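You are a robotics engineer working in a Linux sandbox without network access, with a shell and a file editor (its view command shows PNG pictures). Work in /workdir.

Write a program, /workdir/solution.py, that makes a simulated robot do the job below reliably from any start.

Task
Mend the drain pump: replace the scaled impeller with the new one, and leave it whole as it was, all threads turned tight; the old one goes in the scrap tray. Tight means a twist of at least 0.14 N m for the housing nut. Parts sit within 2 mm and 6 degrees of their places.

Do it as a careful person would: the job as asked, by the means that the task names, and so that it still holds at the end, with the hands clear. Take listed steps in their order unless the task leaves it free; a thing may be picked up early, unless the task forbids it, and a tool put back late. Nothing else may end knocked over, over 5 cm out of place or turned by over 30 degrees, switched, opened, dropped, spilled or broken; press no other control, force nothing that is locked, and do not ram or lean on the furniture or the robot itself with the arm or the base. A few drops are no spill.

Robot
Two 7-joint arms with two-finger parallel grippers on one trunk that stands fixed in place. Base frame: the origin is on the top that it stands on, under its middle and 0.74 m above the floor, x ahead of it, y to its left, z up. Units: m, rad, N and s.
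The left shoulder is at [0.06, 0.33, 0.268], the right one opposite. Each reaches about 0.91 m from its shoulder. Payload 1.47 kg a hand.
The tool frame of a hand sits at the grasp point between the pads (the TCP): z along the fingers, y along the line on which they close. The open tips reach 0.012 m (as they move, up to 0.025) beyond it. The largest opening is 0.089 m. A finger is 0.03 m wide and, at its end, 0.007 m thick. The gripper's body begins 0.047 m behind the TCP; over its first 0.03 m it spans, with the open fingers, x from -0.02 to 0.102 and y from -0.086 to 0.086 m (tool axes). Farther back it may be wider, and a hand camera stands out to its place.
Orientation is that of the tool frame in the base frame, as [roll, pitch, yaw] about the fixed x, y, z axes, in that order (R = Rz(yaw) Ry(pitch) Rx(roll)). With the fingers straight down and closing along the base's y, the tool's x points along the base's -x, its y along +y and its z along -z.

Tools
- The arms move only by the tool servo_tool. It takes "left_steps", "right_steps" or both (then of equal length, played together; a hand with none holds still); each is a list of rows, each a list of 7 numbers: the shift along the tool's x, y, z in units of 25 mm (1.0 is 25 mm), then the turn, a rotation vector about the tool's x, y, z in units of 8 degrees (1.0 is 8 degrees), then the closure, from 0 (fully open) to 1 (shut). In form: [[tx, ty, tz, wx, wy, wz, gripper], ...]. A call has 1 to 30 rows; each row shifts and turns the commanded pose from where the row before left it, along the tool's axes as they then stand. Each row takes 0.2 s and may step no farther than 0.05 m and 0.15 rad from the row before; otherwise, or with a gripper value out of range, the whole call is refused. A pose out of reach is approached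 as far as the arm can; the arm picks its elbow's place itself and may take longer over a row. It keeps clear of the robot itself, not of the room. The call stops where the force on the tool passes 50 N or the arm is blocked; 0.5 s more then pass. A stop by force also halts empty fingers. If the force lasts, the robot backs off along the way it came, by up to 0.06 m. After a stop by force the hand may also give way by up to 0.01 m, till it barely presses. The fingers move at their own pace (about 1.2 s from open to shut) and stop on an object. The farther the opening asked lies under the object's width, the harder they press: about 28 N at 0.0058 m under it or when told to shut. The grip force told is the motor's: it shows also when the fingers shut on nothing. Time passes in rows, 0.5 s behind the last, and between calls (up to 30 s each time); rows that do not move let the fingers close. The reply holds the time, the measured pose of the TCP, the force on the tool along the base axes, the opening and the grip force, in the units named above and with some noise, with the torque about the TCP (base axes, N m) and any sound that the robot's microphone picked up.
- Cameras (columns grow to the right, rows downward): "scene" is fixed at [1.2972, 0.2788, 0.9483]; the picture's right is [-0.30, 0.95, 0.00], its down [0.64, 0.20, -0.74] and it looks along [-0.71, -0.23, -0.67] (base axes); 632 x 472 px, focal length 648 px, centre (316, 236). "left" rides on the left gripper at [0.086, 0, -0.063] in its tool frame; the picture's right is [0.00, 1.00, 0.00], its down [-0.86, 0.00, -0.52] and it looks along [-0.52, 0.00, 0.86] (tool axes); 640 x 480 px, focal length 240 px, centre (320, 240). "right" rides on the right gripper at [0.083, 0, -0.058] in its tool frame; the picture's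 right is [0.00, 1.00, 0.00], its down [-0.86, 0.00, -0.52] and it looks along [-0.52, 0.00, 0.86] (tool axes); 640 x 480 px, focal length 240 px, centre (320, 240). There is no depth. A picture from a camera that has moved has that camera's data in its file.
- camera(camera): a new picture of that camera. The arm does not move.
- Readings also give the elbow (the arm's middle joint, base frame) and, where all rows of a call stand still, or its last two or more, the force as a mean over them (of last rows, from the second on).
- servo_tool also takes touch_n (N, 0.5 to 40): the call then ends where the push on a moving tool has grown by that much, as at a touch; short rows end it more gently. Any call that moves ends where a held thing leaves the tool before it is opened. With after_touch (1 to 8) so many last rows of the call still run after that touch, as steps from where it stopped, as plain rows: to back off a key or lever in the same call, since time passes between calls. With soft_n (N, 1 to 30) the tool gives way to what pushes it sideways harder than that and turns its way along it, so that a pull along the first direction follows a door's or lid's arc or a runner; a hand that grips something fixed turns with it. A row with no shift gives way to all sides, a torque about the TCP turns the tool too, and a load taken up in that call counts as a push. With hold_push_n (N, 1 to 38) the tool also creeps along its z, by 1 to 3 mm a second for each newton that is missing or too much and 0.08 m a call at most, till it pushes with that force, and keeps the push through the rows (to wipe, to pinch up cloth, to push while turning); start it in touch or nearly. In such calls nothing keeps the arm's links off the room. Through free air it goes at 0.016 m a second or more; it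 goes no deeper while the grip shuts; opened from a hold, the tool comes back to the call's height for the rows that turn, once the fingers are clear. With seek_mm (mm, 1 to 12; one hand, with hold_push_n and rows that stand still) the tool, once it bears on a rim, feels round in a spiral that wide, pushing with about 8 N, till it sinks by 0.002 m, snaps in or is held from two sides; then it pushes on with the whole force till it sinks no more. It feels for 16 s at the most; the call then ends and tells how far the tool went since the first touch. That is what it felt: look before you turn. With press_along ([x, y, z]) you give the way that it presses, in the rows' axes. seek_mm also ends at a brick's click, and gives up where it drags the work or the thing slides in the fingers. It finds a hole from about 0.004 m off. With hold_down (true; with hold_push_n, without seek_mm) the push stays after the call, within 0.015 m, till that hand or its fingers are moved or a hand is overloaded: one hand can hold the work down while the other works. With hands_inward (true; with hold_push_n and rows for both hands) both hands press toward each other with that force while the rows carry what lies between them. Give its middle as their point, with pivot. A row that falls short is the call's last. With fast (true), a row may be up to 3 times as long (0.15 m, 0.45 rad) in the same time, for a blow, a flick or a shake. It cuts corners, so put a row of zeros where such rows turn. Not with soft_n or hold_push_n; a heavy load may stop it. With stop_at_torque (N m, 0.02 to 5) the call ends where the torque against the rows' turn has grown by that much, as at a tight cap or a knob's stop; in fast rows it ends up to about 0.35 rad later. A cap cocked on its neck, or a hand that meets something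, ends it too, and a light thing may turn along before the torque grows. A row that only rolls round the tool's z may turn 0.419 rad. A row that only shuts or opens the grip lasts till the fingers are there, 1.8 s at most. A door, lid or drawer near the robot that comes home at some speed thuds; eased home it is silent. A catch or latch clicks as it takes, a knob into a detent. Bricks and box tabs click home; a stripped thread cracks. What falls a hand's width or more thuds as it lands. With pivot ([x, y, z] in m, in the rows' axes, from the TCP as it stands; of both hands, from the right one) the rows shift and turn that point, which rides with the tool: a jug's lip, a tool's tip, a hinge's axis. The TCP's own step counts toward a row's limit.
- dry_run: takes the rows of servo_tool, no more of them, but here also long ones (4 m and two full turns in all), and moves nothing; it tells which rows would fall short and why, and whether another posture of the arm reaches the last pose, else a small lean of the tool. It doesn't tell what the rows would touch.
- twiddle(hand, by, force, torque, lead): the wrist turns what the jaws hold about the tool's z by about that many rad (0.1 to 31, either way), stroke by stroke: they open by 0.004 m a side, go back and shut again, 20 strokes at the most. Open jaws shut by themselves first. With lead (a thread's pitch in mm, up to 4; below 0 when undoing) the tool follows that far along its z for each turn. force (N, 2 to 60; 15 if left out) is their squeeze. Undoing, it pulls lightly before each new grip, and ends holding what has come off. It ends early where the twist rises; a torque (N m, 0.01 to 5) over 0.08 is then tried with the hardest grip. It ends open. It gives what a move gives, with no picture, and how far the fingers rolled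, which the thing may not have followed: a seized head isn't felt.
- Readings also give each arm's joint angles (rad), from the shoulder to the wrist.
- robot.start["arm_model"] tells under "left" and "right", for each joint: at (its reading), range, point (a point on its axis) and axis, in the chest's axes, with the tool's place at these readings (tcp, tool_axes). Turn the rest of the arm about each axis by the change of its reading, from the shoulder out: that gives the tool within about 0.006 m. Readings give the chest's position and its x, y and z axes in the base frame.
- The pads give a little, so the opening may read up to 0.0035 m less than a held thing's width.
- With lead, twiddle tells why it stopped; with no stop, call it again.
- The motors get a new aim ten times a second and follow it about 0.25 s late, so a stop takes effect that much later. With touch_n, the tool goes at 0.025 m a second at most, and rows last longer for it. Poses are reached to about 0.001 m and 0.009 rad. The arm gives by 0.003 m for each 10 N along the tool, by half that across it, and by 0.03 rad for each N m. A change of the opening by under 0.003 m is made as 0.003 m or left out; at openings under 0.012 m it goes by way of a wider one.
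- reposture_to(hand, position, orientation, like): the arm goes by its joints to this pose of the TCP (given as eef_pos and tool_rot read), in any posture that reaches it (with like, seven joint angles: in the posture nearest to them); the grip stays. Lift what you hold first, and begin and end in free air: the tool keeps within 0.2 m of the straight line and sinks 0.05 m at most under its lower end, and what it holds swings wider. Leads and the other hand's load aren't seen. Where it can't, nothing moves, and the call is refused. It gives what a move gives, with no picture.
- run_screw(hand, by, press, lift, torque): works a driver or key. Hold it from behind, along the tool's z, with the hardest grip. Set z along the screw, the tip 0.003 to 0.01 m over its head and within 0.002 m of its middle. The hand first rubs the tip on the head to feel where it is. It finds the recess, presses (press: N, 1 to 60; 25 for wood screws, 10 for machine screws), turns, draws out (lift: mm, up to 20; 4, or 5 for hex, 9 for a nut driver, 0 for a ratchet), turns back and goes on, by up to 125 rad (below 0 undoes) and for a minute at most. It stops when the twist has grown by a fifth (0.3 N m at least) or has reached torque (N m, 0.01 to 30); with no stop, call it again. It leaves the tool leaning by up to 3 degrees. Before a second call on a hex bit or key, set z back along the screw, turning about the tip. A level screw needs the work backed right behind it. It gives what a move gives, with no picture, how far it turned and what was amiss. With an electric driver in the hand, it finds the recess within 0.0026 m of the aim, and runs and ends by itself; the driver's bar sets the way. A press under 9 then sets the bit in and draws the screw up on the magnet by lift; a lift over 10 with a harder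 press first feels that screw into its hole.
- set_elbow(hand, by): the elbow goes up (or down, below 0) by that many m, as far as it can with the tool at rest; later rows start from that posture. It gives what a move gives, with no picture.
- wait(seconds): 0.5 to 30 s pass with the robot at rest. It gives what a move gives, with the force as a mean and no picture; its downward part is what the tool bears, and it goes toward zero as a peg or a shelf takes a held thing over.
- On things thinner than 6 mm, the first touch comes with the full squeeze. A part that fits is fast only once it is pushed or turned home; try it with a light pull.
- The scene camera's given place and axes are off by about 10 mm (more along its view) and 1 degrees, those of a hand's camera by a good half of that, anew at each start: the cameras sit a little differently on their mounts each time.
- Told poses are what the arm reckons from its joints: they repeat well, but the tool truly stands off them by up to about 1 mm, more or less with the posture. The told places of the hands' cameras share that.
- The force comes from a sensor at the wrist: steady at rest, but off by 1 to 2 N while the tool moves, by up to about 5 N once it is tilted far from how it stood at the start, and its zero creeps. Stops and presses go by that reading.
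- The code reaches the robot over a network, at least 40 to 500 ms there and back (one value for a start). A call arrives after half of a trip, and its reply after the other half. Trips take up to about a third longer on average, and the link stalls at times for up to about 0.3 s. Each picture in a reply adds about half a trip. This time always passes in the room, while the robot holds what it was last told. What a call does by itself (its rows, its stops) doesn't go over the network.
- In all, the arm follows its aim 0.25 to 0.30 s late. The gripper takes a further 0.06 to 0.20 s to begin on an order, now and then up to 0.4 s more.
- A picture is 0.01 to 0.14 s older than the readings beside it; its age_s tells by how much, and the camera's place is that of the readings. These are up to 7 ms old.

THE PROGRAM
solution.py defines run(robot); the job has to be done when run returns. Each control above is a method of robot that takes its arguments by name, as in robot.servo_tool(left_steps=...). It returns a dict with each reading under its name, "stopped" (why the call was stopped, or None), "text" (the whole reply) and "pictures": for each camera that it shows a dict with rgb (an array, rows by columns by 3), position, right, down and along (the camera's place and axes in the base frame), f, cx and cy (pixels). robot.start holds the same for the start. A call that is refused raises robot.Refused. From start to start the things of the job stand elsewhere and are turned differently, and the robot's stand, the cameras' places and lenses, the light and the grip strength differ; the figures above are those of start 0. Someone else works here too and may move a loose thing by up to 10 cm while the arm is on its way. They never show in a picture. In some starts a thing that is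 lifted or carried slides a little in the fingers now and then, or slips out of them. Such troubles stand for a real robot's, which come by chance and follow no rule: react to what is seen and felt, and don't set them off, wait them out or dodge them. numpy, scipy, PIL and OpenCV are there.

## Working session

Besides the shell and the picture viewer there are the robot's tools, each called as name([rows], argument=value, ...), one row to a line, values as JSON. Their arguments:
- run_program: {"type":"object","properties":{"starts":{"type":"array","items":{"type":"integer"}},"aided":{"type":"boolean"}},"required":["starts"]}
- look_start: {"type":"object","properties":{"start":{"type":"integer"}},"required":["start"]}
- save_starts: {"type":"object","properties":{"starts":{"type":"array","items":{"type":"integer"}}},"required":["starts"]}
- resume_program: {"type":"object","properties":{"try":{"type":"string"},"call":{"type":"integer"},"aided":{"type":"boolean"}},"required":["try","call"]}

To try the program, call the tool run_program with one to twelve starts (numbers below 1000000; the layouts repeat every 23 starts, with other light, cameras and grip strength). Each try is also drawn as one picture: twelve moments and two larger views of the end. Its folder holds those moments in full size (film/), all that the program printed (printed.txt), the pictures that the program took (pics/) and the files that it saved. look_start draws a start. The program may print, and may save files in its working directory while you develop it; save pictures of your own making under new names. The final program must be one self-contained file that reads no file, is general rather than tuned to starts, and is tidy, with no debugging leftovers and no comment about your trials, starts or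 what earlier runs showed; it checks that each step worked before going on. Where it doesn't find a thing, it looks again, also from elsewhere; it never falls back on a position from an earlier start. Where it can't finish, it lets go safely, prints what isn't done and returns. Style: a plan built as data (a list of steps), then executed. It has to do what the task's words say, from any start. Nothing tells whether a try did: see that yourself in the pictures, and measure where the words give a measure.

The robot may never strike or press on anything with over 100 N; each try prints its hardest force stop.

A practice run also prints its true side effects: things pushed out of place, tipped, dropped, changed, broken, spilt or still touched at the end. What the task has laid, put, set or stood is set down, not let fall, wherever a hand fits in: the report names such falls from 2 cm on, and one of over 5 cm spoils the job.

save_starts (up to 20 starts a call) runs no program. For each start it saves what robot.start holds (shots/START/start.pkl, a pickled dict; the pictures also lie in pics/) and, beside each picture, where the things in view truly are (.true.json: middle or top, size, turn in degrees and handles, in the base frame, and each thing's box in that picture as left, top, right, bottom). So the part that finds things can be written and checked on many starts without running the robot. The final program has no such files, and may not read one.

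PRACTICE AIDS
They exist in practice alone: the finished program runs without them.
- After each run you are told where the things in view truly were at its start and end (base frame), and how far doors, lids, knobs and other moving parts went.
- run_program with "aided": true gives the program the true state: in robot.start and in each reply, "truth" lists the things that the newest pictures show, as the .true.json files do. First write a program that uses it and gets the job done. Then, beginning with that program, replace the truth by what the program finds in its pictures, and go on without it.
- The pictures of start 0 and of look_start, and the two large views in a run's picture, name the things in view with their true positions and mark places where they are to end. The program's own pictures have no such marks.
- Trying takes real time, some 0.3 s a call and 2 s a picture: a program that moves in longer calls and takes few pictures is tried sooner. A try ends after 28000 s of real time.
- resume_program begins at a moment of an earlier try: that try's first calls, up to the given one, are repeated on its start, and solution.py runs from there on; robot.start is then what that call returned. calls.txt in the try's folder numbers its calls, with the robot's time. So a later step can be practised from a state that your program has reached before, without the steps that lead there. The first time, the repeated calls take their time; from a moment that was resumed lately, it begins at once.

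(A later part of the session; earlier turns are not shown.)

```bash
cd /workdir; ls; wc -l src/*.py harness.py; cat src/a_parts.py src/c_motion.py
```

```text
__pycache__
build.sh
devlib.py
harness.py
main.py
pics
runs
scratch
shots
solution.py
src
start0
  118 src/a_parts.py
  327 src/b_vision.py
  393 src/c_motion.py
  484 src/d_job.py
  102 harness.py
 1424 total
"""Mend the drain pump: swap its scaled impeller for the new one and scrap the old one.

Both hand cameras survey the table. The arm that stands better to the pump does the work;
the other one passes an impeller across where the first cannot reach. Lengths are in metres
and angles in radians, in the robot's base frame. The steps are listed in PLAN, at the end.
"""
from dataclasses import dataclass, field

import cv2
import numpy as np
from scipy import ndimage
from scipy.optimize import least_squares
from scipy.spatial.transform import Rotation

UP = np.array([0.0, 0.0, 1.0])
YAWS = tuple(np.radians(np.arange(0, 360, 15)))


class Trouble(Exception):
    """A step did not work out; it may be tried again."""


# ---------------------------------------------------------------------------- the pump's parts

@dataclass(frozen=True)
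class Kind:
    """The shape of a part that stands on its foot and is gripped by a round neck."""
    radius: float
    height: float
    neck: float       # diameter of the neck
    pinch: float      # height of the fingertips above the foot
    opening: float    # opening of the jaws on their way down
    seat: float       # height of the foot in the assembled pump
    guide: float      # height of the tips of the studs or the shaft that lead it there


NUT = Kind(0.011, 0.029, 0.0215, 0.0205, 0.033, 0.065, 0.080)
HOUSING = Kind(0.076, 0.050, 0.0318, 0.031, 0.052, 0.060, 0.080)
IMPELLER = Kind(0.024, 0.026, 0.0148, 0.015, 0.030, 0.060, 0.076)

STUD_CIRCLE = 0.051
STUD_ANGLES = np.radians([180.0, 62.0, -62.0])    # from the outlet
PITCH = 0.001
THREAD_TURN = 12 * np.pi                          # from the thread's start to the seat
TIGHT = 0.14
VANE_HEIGHT = 0.013
TRAY_SIZE = (0.10, 0.12)
TRAY_FLOOR = 0.004


@dataclass(eq=False)
class Thing:
    """Something on the table, with the upright cylinder that it fills."""
    name: str
    foot: np.ndarray
    radius: float
    height: float
    yaw: float = 0.0


@dataclass(eq=False)
class Part(Thing):
    """A thing that the job moves."""
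    kind: Kind = None
    locator: callable = None
    home: np.ndarray = None      # its foot in the assembled pump
    home_yaw: float = 0.0
    grip_yaws: tuple = YAWS      # yaws of the tool, from its own, at which it may be gripped
    place: str = "pump"          # "pump", "table", "hand", "tray" or "lost"
    turned: float = 0.0          # how far a nut stands up its thread, from the seat


@dataclass
class Posture:
    """A pose of the tool with the joint angles that give it."""
    point: np.ndarray
    axes: np.ndarray
    joints: np.ndarray


@dataclass
class Hold:
    """How a part sits in the jaws."""
    part: Part
    offset: np.ndarray           # its foot, in the tool frame
    yaw: float                   # its yaw less the tool's
    tilt: float                  # the tool's tilt at which it is upright


def wrap(angle, period=2 * np.pi):
    return (angle + period / 2) % period - period / 2


def heading(yaw):
    return np.stack([np.cos(yaw), np.sin(yaw), np.zeros_like(yaw)], -1)


def at_height(point, z):
    return np.array([point[0], point[1], z])


def apart(a, b):
    return float(np.hypot(a[0] - b[0], a[1] - b[1]))


def pointing_down(yaw, tilt=0.0):
    """Tool axes with the fingers down and the camera towards yaw; tilt raises the camera."""
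    return Rotation.from_euler("ZYX", [yaw, -tilt, np.pi]).as_matrix()


def yaw_of(axes):
    return float(np.arctan2(axes[1, 0], axes[0, 0]))


def tilt_of(axes):
    return float(np.arcsin(axes[2, 0]))


# ---------------------------------------------------------------------------- keeping clear

POLE = np.array([(-0.012 - 0.26 * (z - 0.1), 0.0, z, 0.028) for z in np.arange(0.12, 0.9, 0.025)]
                + [(x, 0.0, 0.112, 0.03) for x in np.arange(-0.07, 0.04, 0.021)])
POLE_FOOT = Thing("pole", np.zeros(3), 0.052, 0.09)
BASE_RADIUS, BASE_HEIGHT = 0.066, 0.32
FINGERTIP = 0.025             # beyond the TCP, with the jaws nearly shut
WIDEST = 0.0888
UNKNOWN_HEIGHT = 0.29         # what may stand on the table before it has been surveyed


def ball_gap(centres, balls):
    return (np.linalg.norm(centres[..., None, :] - balls[:, :3], axis=-1) - balls[:, 3]).min(-1)


def cylinder_gap(centres, thing):
    out = np.linalg.norm(centres[..., :2] - thing.foot[:2], axis=-1) - thing.radius
    over = centres[..., 2] - thing.foot[2] - thing.height
    return np.hypot(np.maximum(out, 0), np.maximum(over, 0)) + np.minimum(np.maximum(out, over), 0)


def leaflet_gap(centres, leaflet):
    """Distance from the wedge that the leaflet and its stand fill, less a margin."""
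    x, y, yaw = leaflet
    relative = centres - (x, y, 0.0)
    along, behind, z = relative @ heading(yaw), relative @ heading(yaw + np.pi / 2), relative[..., 2]
    slope = LEAFLET_DEPTH / LEAFLET_HEIGHT - np.tan(LEAFLET_LEAN)
    profile = np.max([z * np.sin(LEAFLET_LEAN) - behind * np.cos(LEAFLET_LEAN),
                      (behind - LEAFLET_DEPTH + slope * z) / np.hypot(1, slope), z - LEAFLET_HEIGHT], 0)
    beside = np.abs(along) - LEAFLET_WIDTH / 2
    return np.where((profile > 0) & (beside > 0), np.hypot(profile, beside), np.maximum(profile, beside)) - 0.015


def hand_balls(opening, kind):
    """Balls (x, y, z, radius; tool frame) that cover the wrist, the hand and the part it holds."""
    jaw = max(opening, kind.neck if kind else 0.0) / 2
    balls = [(0, 0, -0.21, 0.055), (0, 0, -0.16, 0.052), (0, 0, -0.1, 0.05), (0.072, 0, -0.078, 0.036)]
    for side in (-1, 1):
        balls += [(0, side * (0.03 + 0.46 * jaw), -0.085, 0.036), (0, side * (jaw + 0.016), -0.035, 0.022),
                  (0, side * (jaw + 0.006), -0.006, 0.017),
                  (0.008, side * (jaw + 0.003), 0.017, 0.008), (-0.008, side * (jaw + 0.003), 0.017, 0.008)]
    if kind:
        size = min(kind.radius, 0.018)
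        around = (kind.radius - size) * heading(np.arange(12) * np.pi / 6)
        balls += [(x, y, FINGERTIP + kind.pinch - size + 0.002, size) for x, y, _ in around]
    return np.array(balls, float)


class Room:
    """What is known to stand round the arms."""

    def __init__(self):
        self.arms = []
        self.table = None
        self.leaflet = None
        self.pump = None
        self.tray = None
        self.parts = []

    def other(self, arm):
        return self.arms[1 - self.arms.index(arm)]

    def things(self):
        loose = [part for part in self.parts if part.place == "table"]
        return [thing for thing in [self.pump, self.tray] + loose if thing is not None]

    def clearance(self, points, things):
        """How far points are from the pole, the leaflet and the given things."""
        gaps = [ball_gap(points, POLE)] + [cylinder_gap(points, thing) for thing in [POLE_FOOT, *things]]
        if self.leaflet is not None:
            gaps.append(leaflet_gap(points, self.leaflet))
        return np.min(gaps, 0)

    def gaps(self, arm, joints, opening, ignore=(), other_parked=True):
        """For each set of joint angles, the least gap between the arm and anything else."""
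        centres, radii = arm.balls(joints, opening)
        other = self.other(arm)
        other_centres, other_radii = other.balls((other.parking if other_parked else other.joints)[None], WIDEST)
        gaps = self.clearance(centres, [other.base] + [thing for thing in self.things() if thing not in ignore])
        gaps = np.minimum(gaps, ball_gap(centres, np.c_[other_centres[0], other_radii]))
        hand = slice(arm.LINK_BALLS, None)
        gaps[:, hand] = np.minimum(gaps[:, hand], cylinder_gap(centres[:, hand], arm.base))
        if self.table is None:
            gaps[:, hand] = np.minimum(gaps[:, hand], centres[:, hand, 2] - UNKNOWN_HEIGHT)
        return (gaps - radii).min(1)


# ---------------------------------------------------------------------------- the arms

SWIVELS = (0.0, -0.5, 0.5, -1.0)      # settings of the third joint, which swings the elbow aside
TRAVEL_HEIGHTS = np.arange(0.10, 0.43, 0.02)
DETOURS = np.vstack([size * heading(np.arange(8) * np.pi / 4) for size in (0.06, 0.14)])
ROLL_ROW = 0.41
WIDEST_ROLL = 2.4


class Link:
    """The robot, with its latest readings."""

    def __init__(self, robot):
        self.robot = robot
        self.readings = robot.start

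    def call(self, tool, **arguments):
        try:
            reply = getattr(self.robot, tool)(**arguments)
        except self.robot.Refused as refusal:
            raise Trouble(f"{tool} was refused: {refusal}") from None
        if "left_eef_pos" in reply:
            self.readings = reply
        return reply


class Arm:
    """One arm: its readings, its kinematics and its moves."""
    LINK_BALLS = 10

    def __init__(self, name, link, room):
        self.name, self.link, self.room = name, link, room
        start = link.robot.start
        model, chest = start["arm_model"][name], np.array(start["chest position"])
        self.zero = np.array(model["at"])
        self.limits = np.array(model["range"]).T
        self.pivots = np.array(model["point"]) + chest
        self.hinges = np.array(model["axis"]) / np.linalg.norm(model["axis"], axis=1, keepdims=True)
        self.zero_pose = np.array(model["tcp"]) + chest, np.array(model["tool_axes"]).T
        self.side = np.sign(self.hinges[0, 2])
        self.base = Thing(name + " base", at_height(self.pivots[0], 0.0), BASE_RADIUS, BASE_HEIGHT)
        self.mount = np.zeros(6)
        self.opening = WIDEST
        self.hold = None
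        self.parking = self.raised(1.6, -1.1).joints
        self.parked = False
        self.calibrated = False

    def reading(self, key):
        return np.array(self.link.readings[f"{self.name}_{key}"], float)

    @property
    def point(self):
        return self.reading("eef_pos")

    @property
    def axes(self):
        return Rotation.from_euler("xyz", self.reading("tool_rot")).as_matrix()

    @property
    def joints(self):
        return self.reading("joint angles")

    @property
    def force(self):
        return self.reading("contact_force")

    @property
    def twist(self):
        return float(self.reading("torque")[2])

    def bearing(self, point):
        """A point's direction from the arm's base; it counts inwards from straight ahead."""
        return self.side * float(np.arctan2(*(point - self.base.foot)[1::-1]))

    def grips(self, kind):
        return abs(self.reading("gripper_width") - kind.neck) < 0.003

    # kinematics

    def forward(self, joints):
        """The joints' pivots and hinges and the tool's point and axes, for rows of joint angles."""
        turn, shift = np.tile(np.eye(3), (len(joints), 1, 1)), np.zeros((len(joints), 3))
        pivots, hinges = [], []
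        for pivot, hinge, angle in zip(self.pivots, self.hinges, (joints - self.zero).T):
            pivots.append(turn @ pivot + shift)
            hinges.append(turn @ hinge)
            turn = turn @ Rotation.from_rotvec(angle[:, None] * hinge).as_matrix()
            shift = pivots[-1] - turn @ pivot
        return np.stack(pivots, 1), np.stack(hinges, 1), turn @ self.zero_pose[0] + shift, turn @ self.zero_pose[1]

    def inverse(self, points, axes, seeds, keep_swivel=False):
        """Joint angles near the seeds for tool poses, and which of the poses they reach."""
        joints, free = np.array(seeds, float), [joint for joint in range(7) if joint != 2 or not keep_swivel]
        for _ in range(25):
            pivots, hinges, tool, tool_axes = self.forward(joints)
            error = np.c_[points - tool, 0.3 * Rotation.from_matrix(axes @ tool_axes.swapaxes(1, 2)).as_rotvec()]
            if np.abs(error).max() < 1e-4:
                break
            rates = np.concatenate([np.cross(hinges, tool[:, None] - pivots), 0.3 * hinges], 2)[:, free]
            step = np.linalg.solve(rates @ rates.swapaxes(1, 2) + 1e-4 * np.eye(len(free)), rates @ error[..., None])[..., 0]
            joints[:, free] += step / np.maximum(1, np.abs(step).max(1, keepdims=True) / 0.4)
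        joints[:, 6] = wrap(joints[:, 6])
        inside = ((joints > self.limits[0] + 0.02) & (joints < self.limits[1] - 0.02)).all(1)
        return joints, inside & (np.abs(error).max(1) < 1e-3) & (joints[:, 3] > 0.6)

    def seeds(self, points, axes, swivel):
        bearing = np.arctan2(*(points - self.base.foot).T[1::-1])
        seeds = np.tile([0.0, 0.0, swivel, 2.0, 0.0, 1.2, 0.0], (len(points), 1))
        seeds[:, 0] = self.side * bearing - 0.8 * swivel
        seeds[:, 6] = self.side * wrap(bearing - np.arctan2(axes[:, 1, 0], axes[:, 0, 0]))
        return seeds

    def balls(self, joints, opening):
        """Centres and radii of balls that cover the links, and then the hand."""
        pivots, hinges, tool, axes = self.forward(joints)
        shoulder, elbow, wrist = pivots[:, 1], pivots[:, 3], pivots[:, 5]
        links = [shoulder + 0.085 * self.side * hinges[:, 1], elbow - 0.06 * self.side * hinges[:, 3]]
        links += [shoulder + share * (elbow - shoulder) for share in (0.35, 0.7, 1.0)]
        links += [wrist - back * hinges[:, 4] * self.side for back in (0.34, 0.27, 0.2, 0.13, 0.065)]
        hand = hand_balls(opening, self.hold and self.hold.part.kind)
        centres = [np.stack(links + [wrist], 1), tool[:, None] + hand[:, :3] @ axes.swapaxes(1, 2)]
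        return np.concatenate(centres, 1), np.r_[[0.052] * (self.LINK_BALLS + 1), hand[:, 3]]

    def postures(self, poses, opening, ignore=(), rises=(0.03, 0.06, 0.1), least=0.004):
        """The postures, best first, that take one of the tool poses and can rise straight from it."""
        points, axes = (np.array(column) for column in zip(*poses))
        seeds = np.vstack([self.seeds(points, axes, swivel) for swivel in SWIVELS])
        points, axes = np.tile(points, (len(SWIVELS), 1)), np.tile(axes, (len(SWIVELS), 1, 1))
        joints, good = self.inverse(points, axes, seeds, keep_swivel=True)
        good &= (np.abs(joints[:, 6]) < 2.8) & (joints[:, 3] > 1.05) & (joints[:, 3] < 3.05)
        gaps = np.where(good, self.room.gaps(self, joints, opening, ignore), -1.0)
        for rise in rises:
            left = gaps > least
            if left.any():
                above, good = self.inverse(points[left] + rise * UP, axes[left], joints[left])
                gaps[left] = np.minimum(gaps[left], np.where(good, self.room.gaps(self, above, opening, ignore), -1.0))
        cost = 3 * ramp(gaps, 0.03, 0.0) + 0.6 * np.abs(joints[:, 2]) + 4 * np.abs(axes[:, 2, 0])
        cost += 0.1 * joints[:, 6] ** 2 + 0.1 * np.abs(joints[:, 6] - self.joints[6])
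        return [Posture(points[i], axes[i], joints[i]) for i in np.argsort(cost) if gaps[i] > least]

    def turning_room(self, point):
        """The upright posture at a nut that leaves most room to roll, and how far it may each way."""
        rolls = np.arange(-2.7, 2.71, 0.1)
        best, best_worth = (None, 0.0), 0.0
        for swivel in SWIVELS:
            points = point + np.array([0.0, 0.035, 0.07])[:, None] * UP
            axes = np.tile(pointing_down(self.side * self.bearing(point)), (3, 1, 1))
            joints, good = self.inverse(points, axes, self.seeds(points, axes, swivel), keep_swivel=True)
            rolled = np.repeat(joints[:, None], len(rolls), 1)
            rolled[..., 6] = rolls
            gaps = self.room.gaps(self, rolled.reshape(-1, 7), NUT.opening, [self.room.pump]).reshape(3, -1).min(0)
            spare = ndimage.distance_transform_edt(np.r_[0, gaps > 0.002, 0])[1:-1] * 0.1 - 0.1
            worth = (np.minimum(spare, WIDEST_ROLL) - 0.02 * np.abs(rolls) - 0.2 * abs(swivel)) * good.all()
            middle = np.argmax(worth)
            if worth[middle] > best_worth:
                yaw = yaw_of(self.forward(rolled[0, [middle]])[3][0])
                best = Posture(point, pointing_down(yaw), rolled[0, middle]), float(min(spare[middle], WIDEST_ROLL))
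                best_worth = worth[middle]
        return best

    # moves

    def row(self, shift=(0, 0, 0), turn=(0, 0, 0)):
        closure = 1 - self.opening / WIDEST
        return [float(value) for value in (*np.divide(shift, 0.025), *np.degrees(turn) / 8, closure)]

    def line(self, shift, axes=None, pace=0.03):
        """Rows that shift the tool straight, by at most pace each, while it turns to the axes."""
        now = self.axes
        turn = np.zeros(3) if axes is None else Rotation.from_matrix(now.T @ axes).as_rotvec()
        count = int(max(np.linalg.norm(shift) / pace, np.linalg.norm(turn) / 0.14)) + 1
        stands = now @ Rotation.from_rotvec(np.arange(count)[:, None] * turn / count).as_matrix()
        return [self.row(shift @ stand / count, turn / count) for stand in stands]

    def roll(self, angle, pace=ROLL_ROW):
        """Rows that turn the downward tool about itself; angles above zero undo a nut."""
        count = int(abs(angle) / pace) + 1
        return [self.row(turn=(0, 0, -angle / count))] * count

    def jaws(self, opening):
        self.opening = opening
        return [self.row()]

    def still(self):
        """Rows in which the arm catches up with its aim."""
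        return [self.row()] * 2

    def play(self, rows, **guards):
        """Run rows. True where a guard ended them; any other stop is trouble."""
        self.parked = False
        for first in range(0, len(rows), 30):
            reply = self.link.call("servo_tool", **{self.name + "_steps": rows[first:first + 30]}, **guards)
            self.check_hold()
            if reply["stopped"]:
                if guards:
                    return True
                raise Trouble(f"the {self.name} arm was {reply['stopped']}")
        return False

    def check_hold(self):
        if self.hold and self.reading("gripper_width") < self.hold.part.kind.neck - 0.006:
            part, self.hold = self.hold.part, None
            part.foot, part.place = at_height(self.point, 0.0), "lost"
            raise Trouble(f"the {part.name} slipped out of the fingers")

    def release(self):
        self.hold = None
        self.play(self.jaws(min(WIDEST, max(self.opening, float(self.reading("gripper_width")) + 0.012))))

    def shift(self, shift, pace=0.03, **guards):
        return self.play(self.line(shift, pace=pace) + [self.row()], **guards)

    def move(self, point, axes=None, pace=0.03, **guards):
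        return self.play(self.line(point - self.point, axes, pace) + [self.row()], **guards)

    def align(self, point, axes, within=0.0004):
        """Go to a nearby pose in free air, and take out what the joints' friction leaves."""
        for _ in range(4):
            askew = Rotation.from_matrix(self.axes.T @ axes).magnitude()
            if apart(point, self.point) < within and abs(point[2] - self.point[2]) < 2.5 * within and askew < 15 * within:
                break
            self.move(point, axes, pace=0.02)

    def way_is_clear(self, stops):
        path = np.vstack([np.linspace(a, b, 16) for a, b in zip(stops, stops[1:])])
        gaps = self.room.gaps(self, path, self.opening, other_parked=False)
        heights = self.forward(path)[2][:, 2]
        return (gaps.min() > max(0.001, min(0.012, gaps[0] - 0.002, gaps[-1] - 0.002))
                and heights.min() > min(heights[0], heights[-1], 0.15) - 0.03)

    def swing(self, goal):
        """Go to joint angles, in arcs that are short enough to stay near their chords."""
        start = self.joints
        self.parked = False
        count = int(np.abs(goal - start)[:4].max() / 1.3) + 1
        for joints in np.linspace(start, goal, count + 1)[1:]:
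            _, _, point, axes = self.forward(joints[None])
            reply = self.link.call("reposture_to", hand=self.name, position=point[0].tolist(), like=joints.tolist(),
                                   orientation=Rotation.from_matrix(axes[0]).as_euler("xyz").tolist())
            self.check_hold()
            if reply["stopped"]:
                raise Trouble(f"the {self.name} arm was {reply['stopped']}")

    def routes(self, point, goal):
        """Ways to a point over a posture, the plainest first: a height to rise to and joint angles to pass."""
        here, legs = self.point, []
        lowest = max(here[2], point[2])
        for height in [lowest, *TRAVEL_HEIGHTS[TRAVEL_HEIGHTS > lowest]]:
            ends, good = self.inverse(np.array([at_height(here, height), at_height(point, height)]),
                                      np.array([self.axes, goal.axes]), [self.joints, goal.joints])
            if good[1] and (good[0] or height < here[2] + 0.002):
                legs.append((height, *ends))
                yield height, list(ends)
        for height, first, last in legs:
            yield height, [first, self.raised(first[0], self.bearing(here), first[6]).joints,
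                           self.raised(last[0], self.bearing(point), last[6]).joints, last]
        for height, first, last in legs[1::2]:
            _, _, middle, axes = self.forward((first + last)[None] / 2)
            vias, good = self.inverse(middle + DETOURS, np.repeat(axes, len(DETOURS), 0),
                                      np.tile((first + last) / 2, (len(DETOURS), 1)))
            for via in vias[good]:
                for roll in (via[6], first[6], last[6]):
                    yield height, [first, np.r_[via[:6], roll], last]

    def travel(self, goal, rise=0.0):
        """Rise, swing over by a clear way and come down to some way above a posture."""
        point = goal.point + rise * UP
        for height, stops in self.routes(point, goal):
            if self.way_is_clear(stops):
                if height > self.point[2] + 0.002:
                    self.move(at_height(self.point, height))
                if len(stops) > 2 or np.abs(stops[1] - stops[0]).max() > 0.2:
                    for stop in stops[1:]:
                        self.swing(stop)
                if np.linalg.norm(point - self.point) > 0.003:
                    self.move(point, goal.axes)
                return
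        raise Trouble(f"the {self.name} arm has no clear way")

    def raised(self, shoulder, bearing, roll=0.0):
        """The posture with the upper arm upright and the hand high over the table."""
        joints = np.array([shoulder, 0.0, bearing - shoulder, 1.57, 0.0, 1.57, roll])
        _, _, point, axes = self.forward(joints[None])
        return Posture(point[0], axes[0], joints)

    def park(self):
        """Stand aside, with the shoulder's bulge turned away from the middle of the table."""
        if self.parked:
            return
        for shoulder in (1.6, -2.0):
            try:
                self.travel(self.raised(shoulder, -1.1))
            except Trouble:
                continue
            self.parking, self.parked = self.joints, True
            return
        raise Trouble(f"the {self.name} arm cannot stand aside")

    def look(self):
        picture = self.link.call("camera", camera=self.name)["pictures"][self.name]
        if self.room.table is None:
            return View(picture, self.mount)
        return View(picture, self.mount, GRID[::4, ::4][self.room.table[::4, ::4] > 1.5])
```

```bash
cd /workdir; cat src/d_job.py
```

```text
# ---------------------------------------------------------------------------- the job

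HOVER = 0.055
UPRIGHT = (0.0,)
ANY_TILT = tuple(np.radians([0, -10, 10, -20, 20]))
SWEEPS = ((-1.5, -0.7, 0.1, 0.75, 1.3), (-1.1, -0.3, 0.45, 1.05, 1.45))
ATTEMPTS = 6


class Job:
    """The steps of the job. Each one starts from the known state, so it can be tried again."""

    def __init__(self, robot):
        self.room, link = Room(), Link(robot)
        self.arms = self.room.arms = [Arm(name, link, self.room) for name in ("left", "right")]
        self.worker = None
        self.views = []
        self.parts = {}
        self.kept_free = {}

    def use(self, arm):
        self.room.other(arm).park()
        return arm

    # finding out how things stand

    def sweep(self, bearings):
        """Take pictures of the table with each hand in turn, from high above it."""
        arms = sorted(self.arms, key=lambda arm: arm.side * arm.point[1])
        shoulders = {arm: np.clip(arm.joints[0], -1.6, 1.4) for arm in arms}
        for arm in arms:
            arm.travel(arm.raised(shoulders[arm], -0.7))
        for arm in arms:
            for bearing in bearings:
                arm.travel(arm.raised(shoulders[arm], bearing))
                self.views.append(arm.look())
            arm.travel(arm.raised(shoulders[arm], -0.7))

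    def read_views(self):
        """Map the table and what stands on it from the sweeps' pictures; gives the new impeller's foot."""
        table = map_table(self.views)
        if self.room.pump is None:
            middle, bearing, score = spot_pump(self.views, table)
            if score < 1.0:
                raise Trouble("the pump is not in sight")
            pump = Thing("pump", middle, 0.078, 0.112, bearing + np.pi)
        else:
            pump = self.room.pump
        elsewhere = on_table(table) & (distance_map(pump.foot) > 0.09)
        tray, tray_sure = peak(tray_score(self.views) * elsewhere)
        impeller, impeller_sure = peak(impeller_score(self.views) * elsewhere)
        leaflet = spot_leaflet(table, pump.foot)
        if tray_sure < 1.5 or impeller_sure < 0.6 or leaflet is None:
            raise Trouble("the scrap tray, the new impeller or the leaflet is not in sight")
        self.room.table, self.room.pump, self.room.leaflet = table, pump, leaflet
        self.room.tray = Thing("scrap tray", tray, 0.076, 0.025)
        return impeller

    def survey(self):
        self.sweep(SWEEPS[bool(self.views)])
        self.read_views()

    def viewpoints(self, arm, point, height):
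        """Postures from which the hand's camera has the point clear of the fingers."""
        poses = [(at_height(point, height) - 0.045 * heading(yaw), pointing_down(yaw)) for yaw in YAWS]
        return arm.postures(poses, arm.opening, rises=())

    def calibrate_on_pump(self, arm):
        pump, views, yaws = self.room.pump, [], []
        self.use(arm)
        for height in (0.2, 0.16, 0.16, 0.19, 0.17, 0.18):
            postures = self.viewpoints(arm, pump.foot, height)
            if not postures:
                continue
            posture = max(postures, key=lambda posture: min([1.0] + [
                abs(wrap(yaw_of(posture.axes) - yaw)) for yaw in yaws]))
            arm.travel(posture)
            views.append(arm.look())
            yaws.append(yaw_of(posture.axes))
            fit = len(views) >= 4 and calibrate(views, pump.foot, pump.yaw, 0.02)
            if fit:
                arm.mount[:], pump.foot, pump.yaw = fit
                arm.calibrated = True
                return
        raise Trouble(f"the {arm.name} hand has no good view of the nuts")

    def measure(self):
        """Choose the working arm, set both cameras right and list the parts."""
        pump = self.room.pump
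        grips = nut_seats(pump.foot, pump.yaw) + (NUT.pinch + FINGERTIP) * UP
        self.worker = max(self.arms, key=lambda arm: min(
            1.2, *(arm.turning_room(grip)[1] for grip in grips)) - abs(apart(arm.base.foot, pump.foot) - 0.4))
        for arm in (self.room.other(self.worker), self.worker):
            if not arm.calibrated:
                self.calibrate_on_pump(arm)
        impeller = self.read_views()

        def add(name, kind, locator, place, yaw=0.0):
            home = at_height(place, kind.seat)
            self.parts[name] = Part(name, home, kind.radius, kind.height, yaw, kind, locator, home, yaw)
            return self.parts[name]

        for name, seat in zip(NUTS, nut_seats(pump.foot, pump.yaw)):
            add(name, NUT, locate_nut, seat)
        add("scaled impeller", IMPELLER, locate_scaled, pump.foot)
        new = add("new impeller", IMPELLER, locate_impeller, pump.foot, pump.yaw + np.pi / 6)
        new.foot, new.place = impeller, "table"
        housing = add("housing", HOUSING, locate_housing, pump.foot, pump.yaw)
        housing.grip_yaws = [yaw for yaw in np.radians([0, 120, -120]) if self.grips(
            self.worker, housing, yaws=[housing.yaw + yaw])]
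        self.room.parts = list(self.parts.values())
        for part, takers in ((housing, [self.worker]), (new, self.arms)):
            spot = self.free_spot(part, takers)
            if spot is not None:
                self.kept_free[part.kind] = Thing("spot", spot, max(part.radius, 0.04), 0.0)

    def locate(self, view, part, foot, reach, yaw=None):
        twins = [each.foot for each in self.room.things() if each is not part and each.name in NUTS]
        return part.locator(view, Area(foot, reach, twins if part.kind is NUT else [], yaw))

    def find(self, arm, part):
        """Measure where a part stands, from above where it was."""
        view = arm.look()
        found = self.locate(view, part, part.foot, 0.015, part.yaw) or self.locate(view, part, part.foot, 0.13)
        if not found:
            part.place = "lost"
            raise Trouble(f"the {part.name} is not where it was")
        part.foot, part.yaw = found

    def search(self, part):
        """Look for a part from above where it was last seen, and then from all round there."""
        for point in [part.foot, *(part.foot + 0.14 * heading(np.arange(6) * np.pi / 3))]:
            for arm in (self.worker, self.room.other(self.worker)):
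                postures = self.viewpoints(arm, point, 0.17)
                if postures:
                    self.use(arm).travel(postures[0])
                    found = self.locate(arm.look(), part, point, 0.13)
                    if found:
                        (part.foot, part.yaw), part.place = found, "table"
                        return
                    break
        raise Trouble(f"the {part.name} cannot be found")

    # picking up and setting down

    def grips(self, arm, part, foot=None, yaws=None, tilts=UPRIGHT):
        """The postures, best first, in which an arm's fingers are round a part's neck."""
        foot = part.foot if foot is None else foot
        yaws = part.yaw + np.array(part.grip_yaws) if yaws is None else yaws
        poses = []
        for tilt in tilts:
            tips = foot + (part.kind.pinch + 0.015 * abs(np.sin(tilt))) * UP
            poses += [(tips - FINGERTIP * axes[:, 2], axes) for axes in (pointing_down(yaw, tilt) for yaw in yaws)]
        bearers = [thing for thing in (self.room.pump, self.room.tray) if foot[2] > 0.002
                   and apart(thing.foot, foot) < thing.radius]
        return arm.postures(poses, part.kind.opening, [part] + bearers)

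    def grasp(self, arm, part, point):
        """From above a part, come down round it and shut the jaws."""
        if arm.move(point, touch_n=6):
            raise Trouble(f"the fingers met something on their way down to the {part.name}")
        arm.play(arm.jaws(0.0))
        if not arm.grips(part.kind):
            raise Trouble(f"the {part.name} is not between the fingers")

    def note_hold(self, arm, part):
        """Measure how a gripped part sits in the jaws, while its height is still known."""
        if part.locator is not locate_scaled:
            foot, yaw = self.locate(arm.look(), part, part.foot, 0.006, part.yaw) or (part.foot, part.yaw)
            part.foot, part.yaw = foot, yaw if part.kind is HOUSING else part.yaw
        axes = arm.axes
        arm.hold = Hold(part, axes.T @ (part.foot - arm.point), part.yaw - yaw_of(axes), tilt_of(axes))
        part.place = "hand"

    def pick(self, arm, part, grip):
        self.use(arm).opening = part.kind.opening
        arm.travel(grip, HOVER)
        if part.place == "table":
            self.find(arm, part)
            yaw = yaw_of(grip.axes)
            grips = self.grips(arm, part, yaws=[yaw], tilts=[tilt_of(grip.axes)])
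            if not grips or apart(grips[0].point, grip.point) > 0.02:
                raise Trouble(f"the {part.name} has been moved")
            grip = grips[0]
        arm.align(grip.point + HOVER * UP, grip.axes)
        self.grasp(arm, part, grip.point)
        self.note_hold(arm, part)
        if arm.shift(HOVER * UP, touch_n=20):
            part.place = "pump" if part.foot[2] > 0.03 else "table"
            arm.release()
            raise Trouble(f"the {part.name} is stuck")

    def take(self, arm, part):
        """Get a part upright into an arm's jaws, by way of a free spot where it cannot be had so."""
        for holder in self.arms:
            if holder.hold and (holder is not arm or holder.hold.part is not part or abs(holder.hold.tilt) > 0.05):
                self.lay_down(holder, arm)
        if part.place == "lost":
            self.search(part)
        if part.place != "hand" and not self.grips(arm, part):
            options = [(each, self.grips(each, part, tilts=ANY_TILT)) for each in (arm, self.room.other(arm))]
            options = [(each, grips[0]) for each, grips in options if grips]
            if not options:
                raise Trouble(f"the {part.name} is out of reach")
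            helper, grip = min(options, key=lambda option: round(abs(tilt_of(option[1].axes)), 2))
            self.pick(helper, part, grip)
            self.lay_down(helper, arm)
        if part.place != "hand":
            grips = self.grips(arm, part)
            if not grips:
                raise Trouble(f"the {part.name} is out of reach")
            self.pick(arm, part, grips[0])

    def free_spot(self, part, takers):
        """A bare, open spot near the pump where all the takers have room to grip a part, or None."""
        room, outline = max(part.radius + 0.006, 0.045), on_table(self.room.table > 1.5)
        free = (ring_mean((self.room.table > 1.5) | ~outline, room) > 0.99) & (ring_mean(outline, 0.055) > 0.99)
        kept = [spot for kind, spot in self.kept_free.items() if kind is not part.kind]
        for thing in self.room.things() + kept:
            free &= distance_map(thing.foot) > thing.radius + room
        spots = GRID[::4, ::4][free[::4, ::4]]
        headroom = self.room.clearance(spots + 0.15 * UP, [arm.base for arm in self.arms])
        for spot in spots[np.argsort(distance_map(self.room.pump.foot, spots) + 0.3 * ramp(headroom, 0.14, 0.06))]:
            if all(0.2 < apart(spot, arm.base.foot) < 0.66 and abs(arm.bearing(spot)) < 2.0 for arm in takers):
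                choices = ({round(yaw_of(grip.axes), 2) for grip in self.grips(arm, part, spot, YAWS[::2])}
                           for arm in takers)
                if all(len(yaws) >= 5 for yaws in choices):
                    return spot
        return None

    def lay_down(self, arm, *takers):
        """Set what an arm holds on a free spot, from where it and the takers can pick it up."""
        part = arm.hold.part
        spot = self.free_spot(part, {arm, *takers})
        grips = spot is not None and self.grips(arm, part, spot, YAWS, [arm.hold.tilt])
        if not grips:
            raise Trouble(f"there is no free spot for the {part.name}")
        self.set_down(arm, spot, grips[0], "table")

    def carry(self, arm, foot, grip, rise):
        """Bring the held part to some way above a place; gives the tool's point for it to be there."""
        point = foot - grip.axes @ arm.hold.offset
        self.use(arm).travel(Posture(point, grip.axes, grip.joints), rise)
        return point

    def lower(self, arm, point, gently=0.012, beyond=0.004):
        """Come down until the held part touches something; gives how far above the point that was."""
        rows = arm.line(point + gently * UP - arm.point, pace=0.005)
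        rows += arm.line(-(gently + beyond) * UP, pace=0.0012)
        arm.play(rows + arm.still(), touch_n=3.5)
        return arm.point[2] - point[2]

    def let_go(self, arm, place):
        hold = arm.hold
        part = hold.part
        part.yaw, part.place = yaw_of(arm.axes) + hold.yaw, place
        part.foot = at_height(arm.point + arm.axes @ hold.offset, {"pump": part.kind.seat, "tray": TRAY_FLOOR}.get(place, 0))
        arm.release()
        arm.shift(HOVER * UP)

    def set_down(self, arm, foot, grip, place):
        if self.lower(arm, self.carry(arm, foot, grip, HOVER)) > 0.015:
            raise Trouble(f"something is in the way under the {arm.hold.part.name}")
        self.let_go(arm, place)

    def bring_over_pump(self, part, foot, grip):
        """Hold a part just above its studs or shaft; gives the tool's point for its foot to be there."""
        arm, hold = self.worker, self.worker.hold
        clear = part.kind.guide - foot[2]
        self.carry(arm, foot, grip, clear + 0.035)
        expected, yaw = arm.point + arm.axes @ hold.offset, yaw_of(arm.axes) + hold.yaw
        found = self.locate(arm.look(), part, expected, 0.006, yaw)
        if not found or apart(found[0], expected) > 0.0012:
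            self.lay_down(arm)
            raise Trouble(f"the {part.name} slid in the fingers")
        point = foot - grip.axes @ hold.offset
        arm.align(point + (clear + 0.008) * UP, grip.axes)
        return point

    # the steps

    def lay_aside(self, part):
        if part.place != "table":
            self.take(self.worker, part)
            self.lay_down(self.worker)

    def tray_grips(self, arm, part):
        """The places on the tray's floor, with a posture for each, where an arm can lay a part."""
        middle = at_height(self.room.tray.foot, TRAY_FLOOR)
        outward = (middle - arm.base.foot) / apart(middle, arm.base.foot) * (1, 1, 0)
        for tilts in (UPRIGHT, ANY_TILT):
            for foot in (middle, middle + 0.01 * outward, middle - 0.01 * outward):
                for grip in self.grips(arm, part, foot, YAWS, tilts)[:1]:
                    yield foot, grip

    def scrap(self, part):
        tray = self.room.tray
        arms = [arm for arm in (self.worker, self.room.other(self.worker)) if any(self.tray_grips(arm, part))]
        if not arms:
            raise Trouble("the scrap tray is out of reach")
        arm = arms[0]
        self.take(arm, part)
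        self.room.pump.height = 0.088
        foot, grip = next(self.tray_grips(arm, part))
        self.carry(arm, foot, grip, 0.1)
        found = locate_tray(arm.look(), Area(tray.foot, 0.12))
        if not found or apart(found[0], tray.foot) > 0.02:
            tray.foot = found[0] if found else tray.foot
            raise Trouble("the scrap tray is not where it was")
        foot, tray.foot = foot + found[0] - tray.foot, found[0]
        self.set_down(arm, foot, grip, "tray")
        if not locate_scaled(arm.look(), Area(part.foot, 0.02)):
            print("The scaled impeller does not show in the tray.")

    def seat(self, part):
        """Lower the new impeller onto its shaft, or the housing onto its studs."""
        arm = self.worker
        self.take(arm, part)
        turns = np.arange(6) * np.pi / 3 if part.kind is IMPELLER else np.zeros(1)
        grips = self.grips(arm, part, part.home, part.home_yaw + turns - arm.hold.yaw)
        if not grips:
            self.lay_down(arm)
            raise Trouble(f"the {part.name} cannot be seated as it is held")
        point = self.bring_over_pump(part, part.home, grips[0])
        if self.lower(arm, point, part.kind.guide - part.kind.seat + 0.006) > 0.002:
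            arm.shift(0.03 * UP)
            self.lay_down(arm)
            raise Trouble(f"the {part.name} did not go all the way down")
        self.let_go(arm, "pump")
        self.room.pump.height = 0.112 if part.kind is HOUSING else 0.088
        found = self.locate(arm.look(), part, part.home, 0.01, part.yaw)
        if not found or apart(found[0], part.home) > 0.002:
            print(f"The {part.name} does not show at its place.")

    def turning_place(self, nut):
        posture, span = self.worker.turning_room(nut.home + (NUT.pinch + FINGERTIP) * UP)
        if posture is None:
            raise Trouble(f"there is no room to turn the {nut.name}")
        return posture, span

    def regrip(self, nut, posture, roll):
        """With open jaws round a nut on its stud, roll to so far from a posture; then shut them."""
        arm = self.worker
        yaw = yaw_of(posture.axes)
        rows = arm.jaws(NUT.opening) + arm.roll(roll - wrap(yaw_of(arm.axes) - yaw))
        arm.play(rows + arm.still())
        arm.align(posture.point, pointing_down(yaw + roll), 0.001)
        rest = arm.twist
        arm.play(arm.jaws(0.0))
        if not arm.grips(NUT):
            raise Trouble(f"the {nut.name} is not between the fingers")
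        return rest

    def reach_nut(self, nut, posture):
        arm = self.use(self.worker)
        arm.opening = NUT.opening
        arm.travel(posture, 0.035)
        arm.align(posture.point + 0.035 * UP, posture.axes)
        if arm.move(posture.point, touch_n=6):
            raise Trouble(f"the fingers met something on their way down to the {nut.name}")

    def stroke(self, angle, pace=ROLL_ROW, **guards):
        """Turn the gripped nut, leading it along its thread; gives the turn made and whether a guard ended it."""
        arm = self.worker
        before = arm.joints[6]
        lead = [arm.row(shift=(0, 0, -angle * PITCH / (2 * np.pi)))]
        stopped = arm.play(lead + arm.roll(angle, pace) + arm.still(), **guards)
        return arm.side * (before - arm.joints[6]), stopped

    def unscrew(self, nut):
        if nut.place != "pump":
            return
        arm = self.worker
        posture, span = self.turning_place(nut)
        self.reach_nut(nut, posture)
        for _ in range(int(1.6 * THREAD_TURN / (2 * span)) + 1):
            self.regrip(nut, posture, -span)
            nut.turned += self.stroke(2 * span)[0]
            if nut.turned > THREAD_TURN - 2 and not arm.shift(0.005 * UP, pace=0.0008, touch_n=4):
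                nut.foot = nut.home + (THREAD_TURN / (2 * np.pi) * PITCH + 0.005) * UP
                self.note_hold(arm, nut)
                arm.shift(0.04 * UP)
                return
        raise Trouble(f"the {nut.name} does not come off")

    def start_nut(self, nut, posture, span):
        """Set a nut on its stud, down to where the thread begins."""
        arm = self.worker
        self.take(arm, nut)
        foot = nut.home + THREAD_TURN / (2 * np.pi) * PITCH * UP
        point = self.bring_over_pump(nut, foot, posture)
        if self.lower(arm, point, NUT.guide - foot[2] + 0.004) > 0.004:
            arm.shift(0.03 * UP)
            self.lay_down(arm)
            raise Trouble(f"the {nut.name} did not go onto its stud")
        arm.hold, nut.place, nut.foot, nut.turned = None, "pump", nut.home, THREAD_TURN
        nut.turned += self.stroke(-span)[0]

    def screw_on(self, nut):
        posture, span = self.turning_place(nut)
        if nut.place == "pump":
            self.reach_nut(nut, posture)
        else:
            self.start_nut(nut, posture, span)
        for _ in range(int(1.6 * THREAD_TURN / (2 * span)) + 3):
            self.regrip(nut, posture, span)
            far = nut.turned > 5
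            angle = min(2 * span, nut.turned - 4) if far else 2 * span
            turn, stopped = self.stroke(-angle, ROLL_ROW if far else 0.1, stop_at_torque=0.08)
            nut.turned += turn
            if stopped:
                break
        else:
            raise Trouble(f"the {nut.name} does not come tight")
        rest = self.regrip(nut, posture, 0.4)
        twist = 0.0
        for _ in range(16):
            self.stroke(-0.05)
            twist = max(twist, self.worker.twist - rest)
            if twist > TIGHT + 0.03:
                break
        self.worker.release()
        self.worker.shift(0.04 * UP)
        if twist < TIGHT:
            raise Trouble(f"the {nut.name} took only {twist:.2f} N m")

    def withdraw(self):
        for arm in self.arms:
            arm.park()

    # when a step goes wrong

    def back_off(self):
        """Raise a hand that is down among the things, opening it first unless it carries a part."""
        for arm in self.arms:
            if arm.point[2] < 0.15:
                if not arm.hold:
                    arm.release()
                arm.shift(0.05 * UP, touch_n=15)

    def attempt(self, step, *arguments):
        """Run a step, again after trouble. True once it has worked."""
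        for tries in range(ATTEMPTS):
            try:
                if tries:
                    self.back_off()
                step(self, *arguments)
                return True
            except Trouble as trouble:
                print(f"  {trouble}")
        return False

    def give_up(self):
        self.back_off()
        for arm in self.arms:
            if arm.hold:
                self.lay_down(arm)
        self.withdraw()


NUTS = ("first nut", "second nut", "third nut")
PLAN = [
    ("survey the table", Job.survey),
    ("measure the pump", Job.measure),
    *[step for nut in NUTS for step in ((f"unscrew the {nut}", Job.unscrew, nut),
                                        (f"lay the {nut} aside", Job.lay_aside, nut))],
    ("lift the housing off and lay it aside", Job.lay_aside, "housing"),
    ("put the scaled impeller in the scrap tray", Job.scrap, "scaled impeller"),
    ("set the new impeller on the shaft", Job.seat, "new impeller"),
    ("set the housing on the studs", Job.seat, "housing"),
    *[(f"screw the {nut} on tight", Job.screw_on, nut) for nut in NUTS],
    ("take the hands away", Job.withdraw),
]


def run(robot):
    job = Job(robot)
    for done, (title, step, *names) in enumerate(PLAN):
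        print(title)
        if not job.attempt(step, *(job.parts[name] for name in names)):
            job.attempt(Job.give_up)
            print("Not done: " + "; ".join(title for title, *_ in PLAN[done:]))
            return
    print("The pump is mended.")
```

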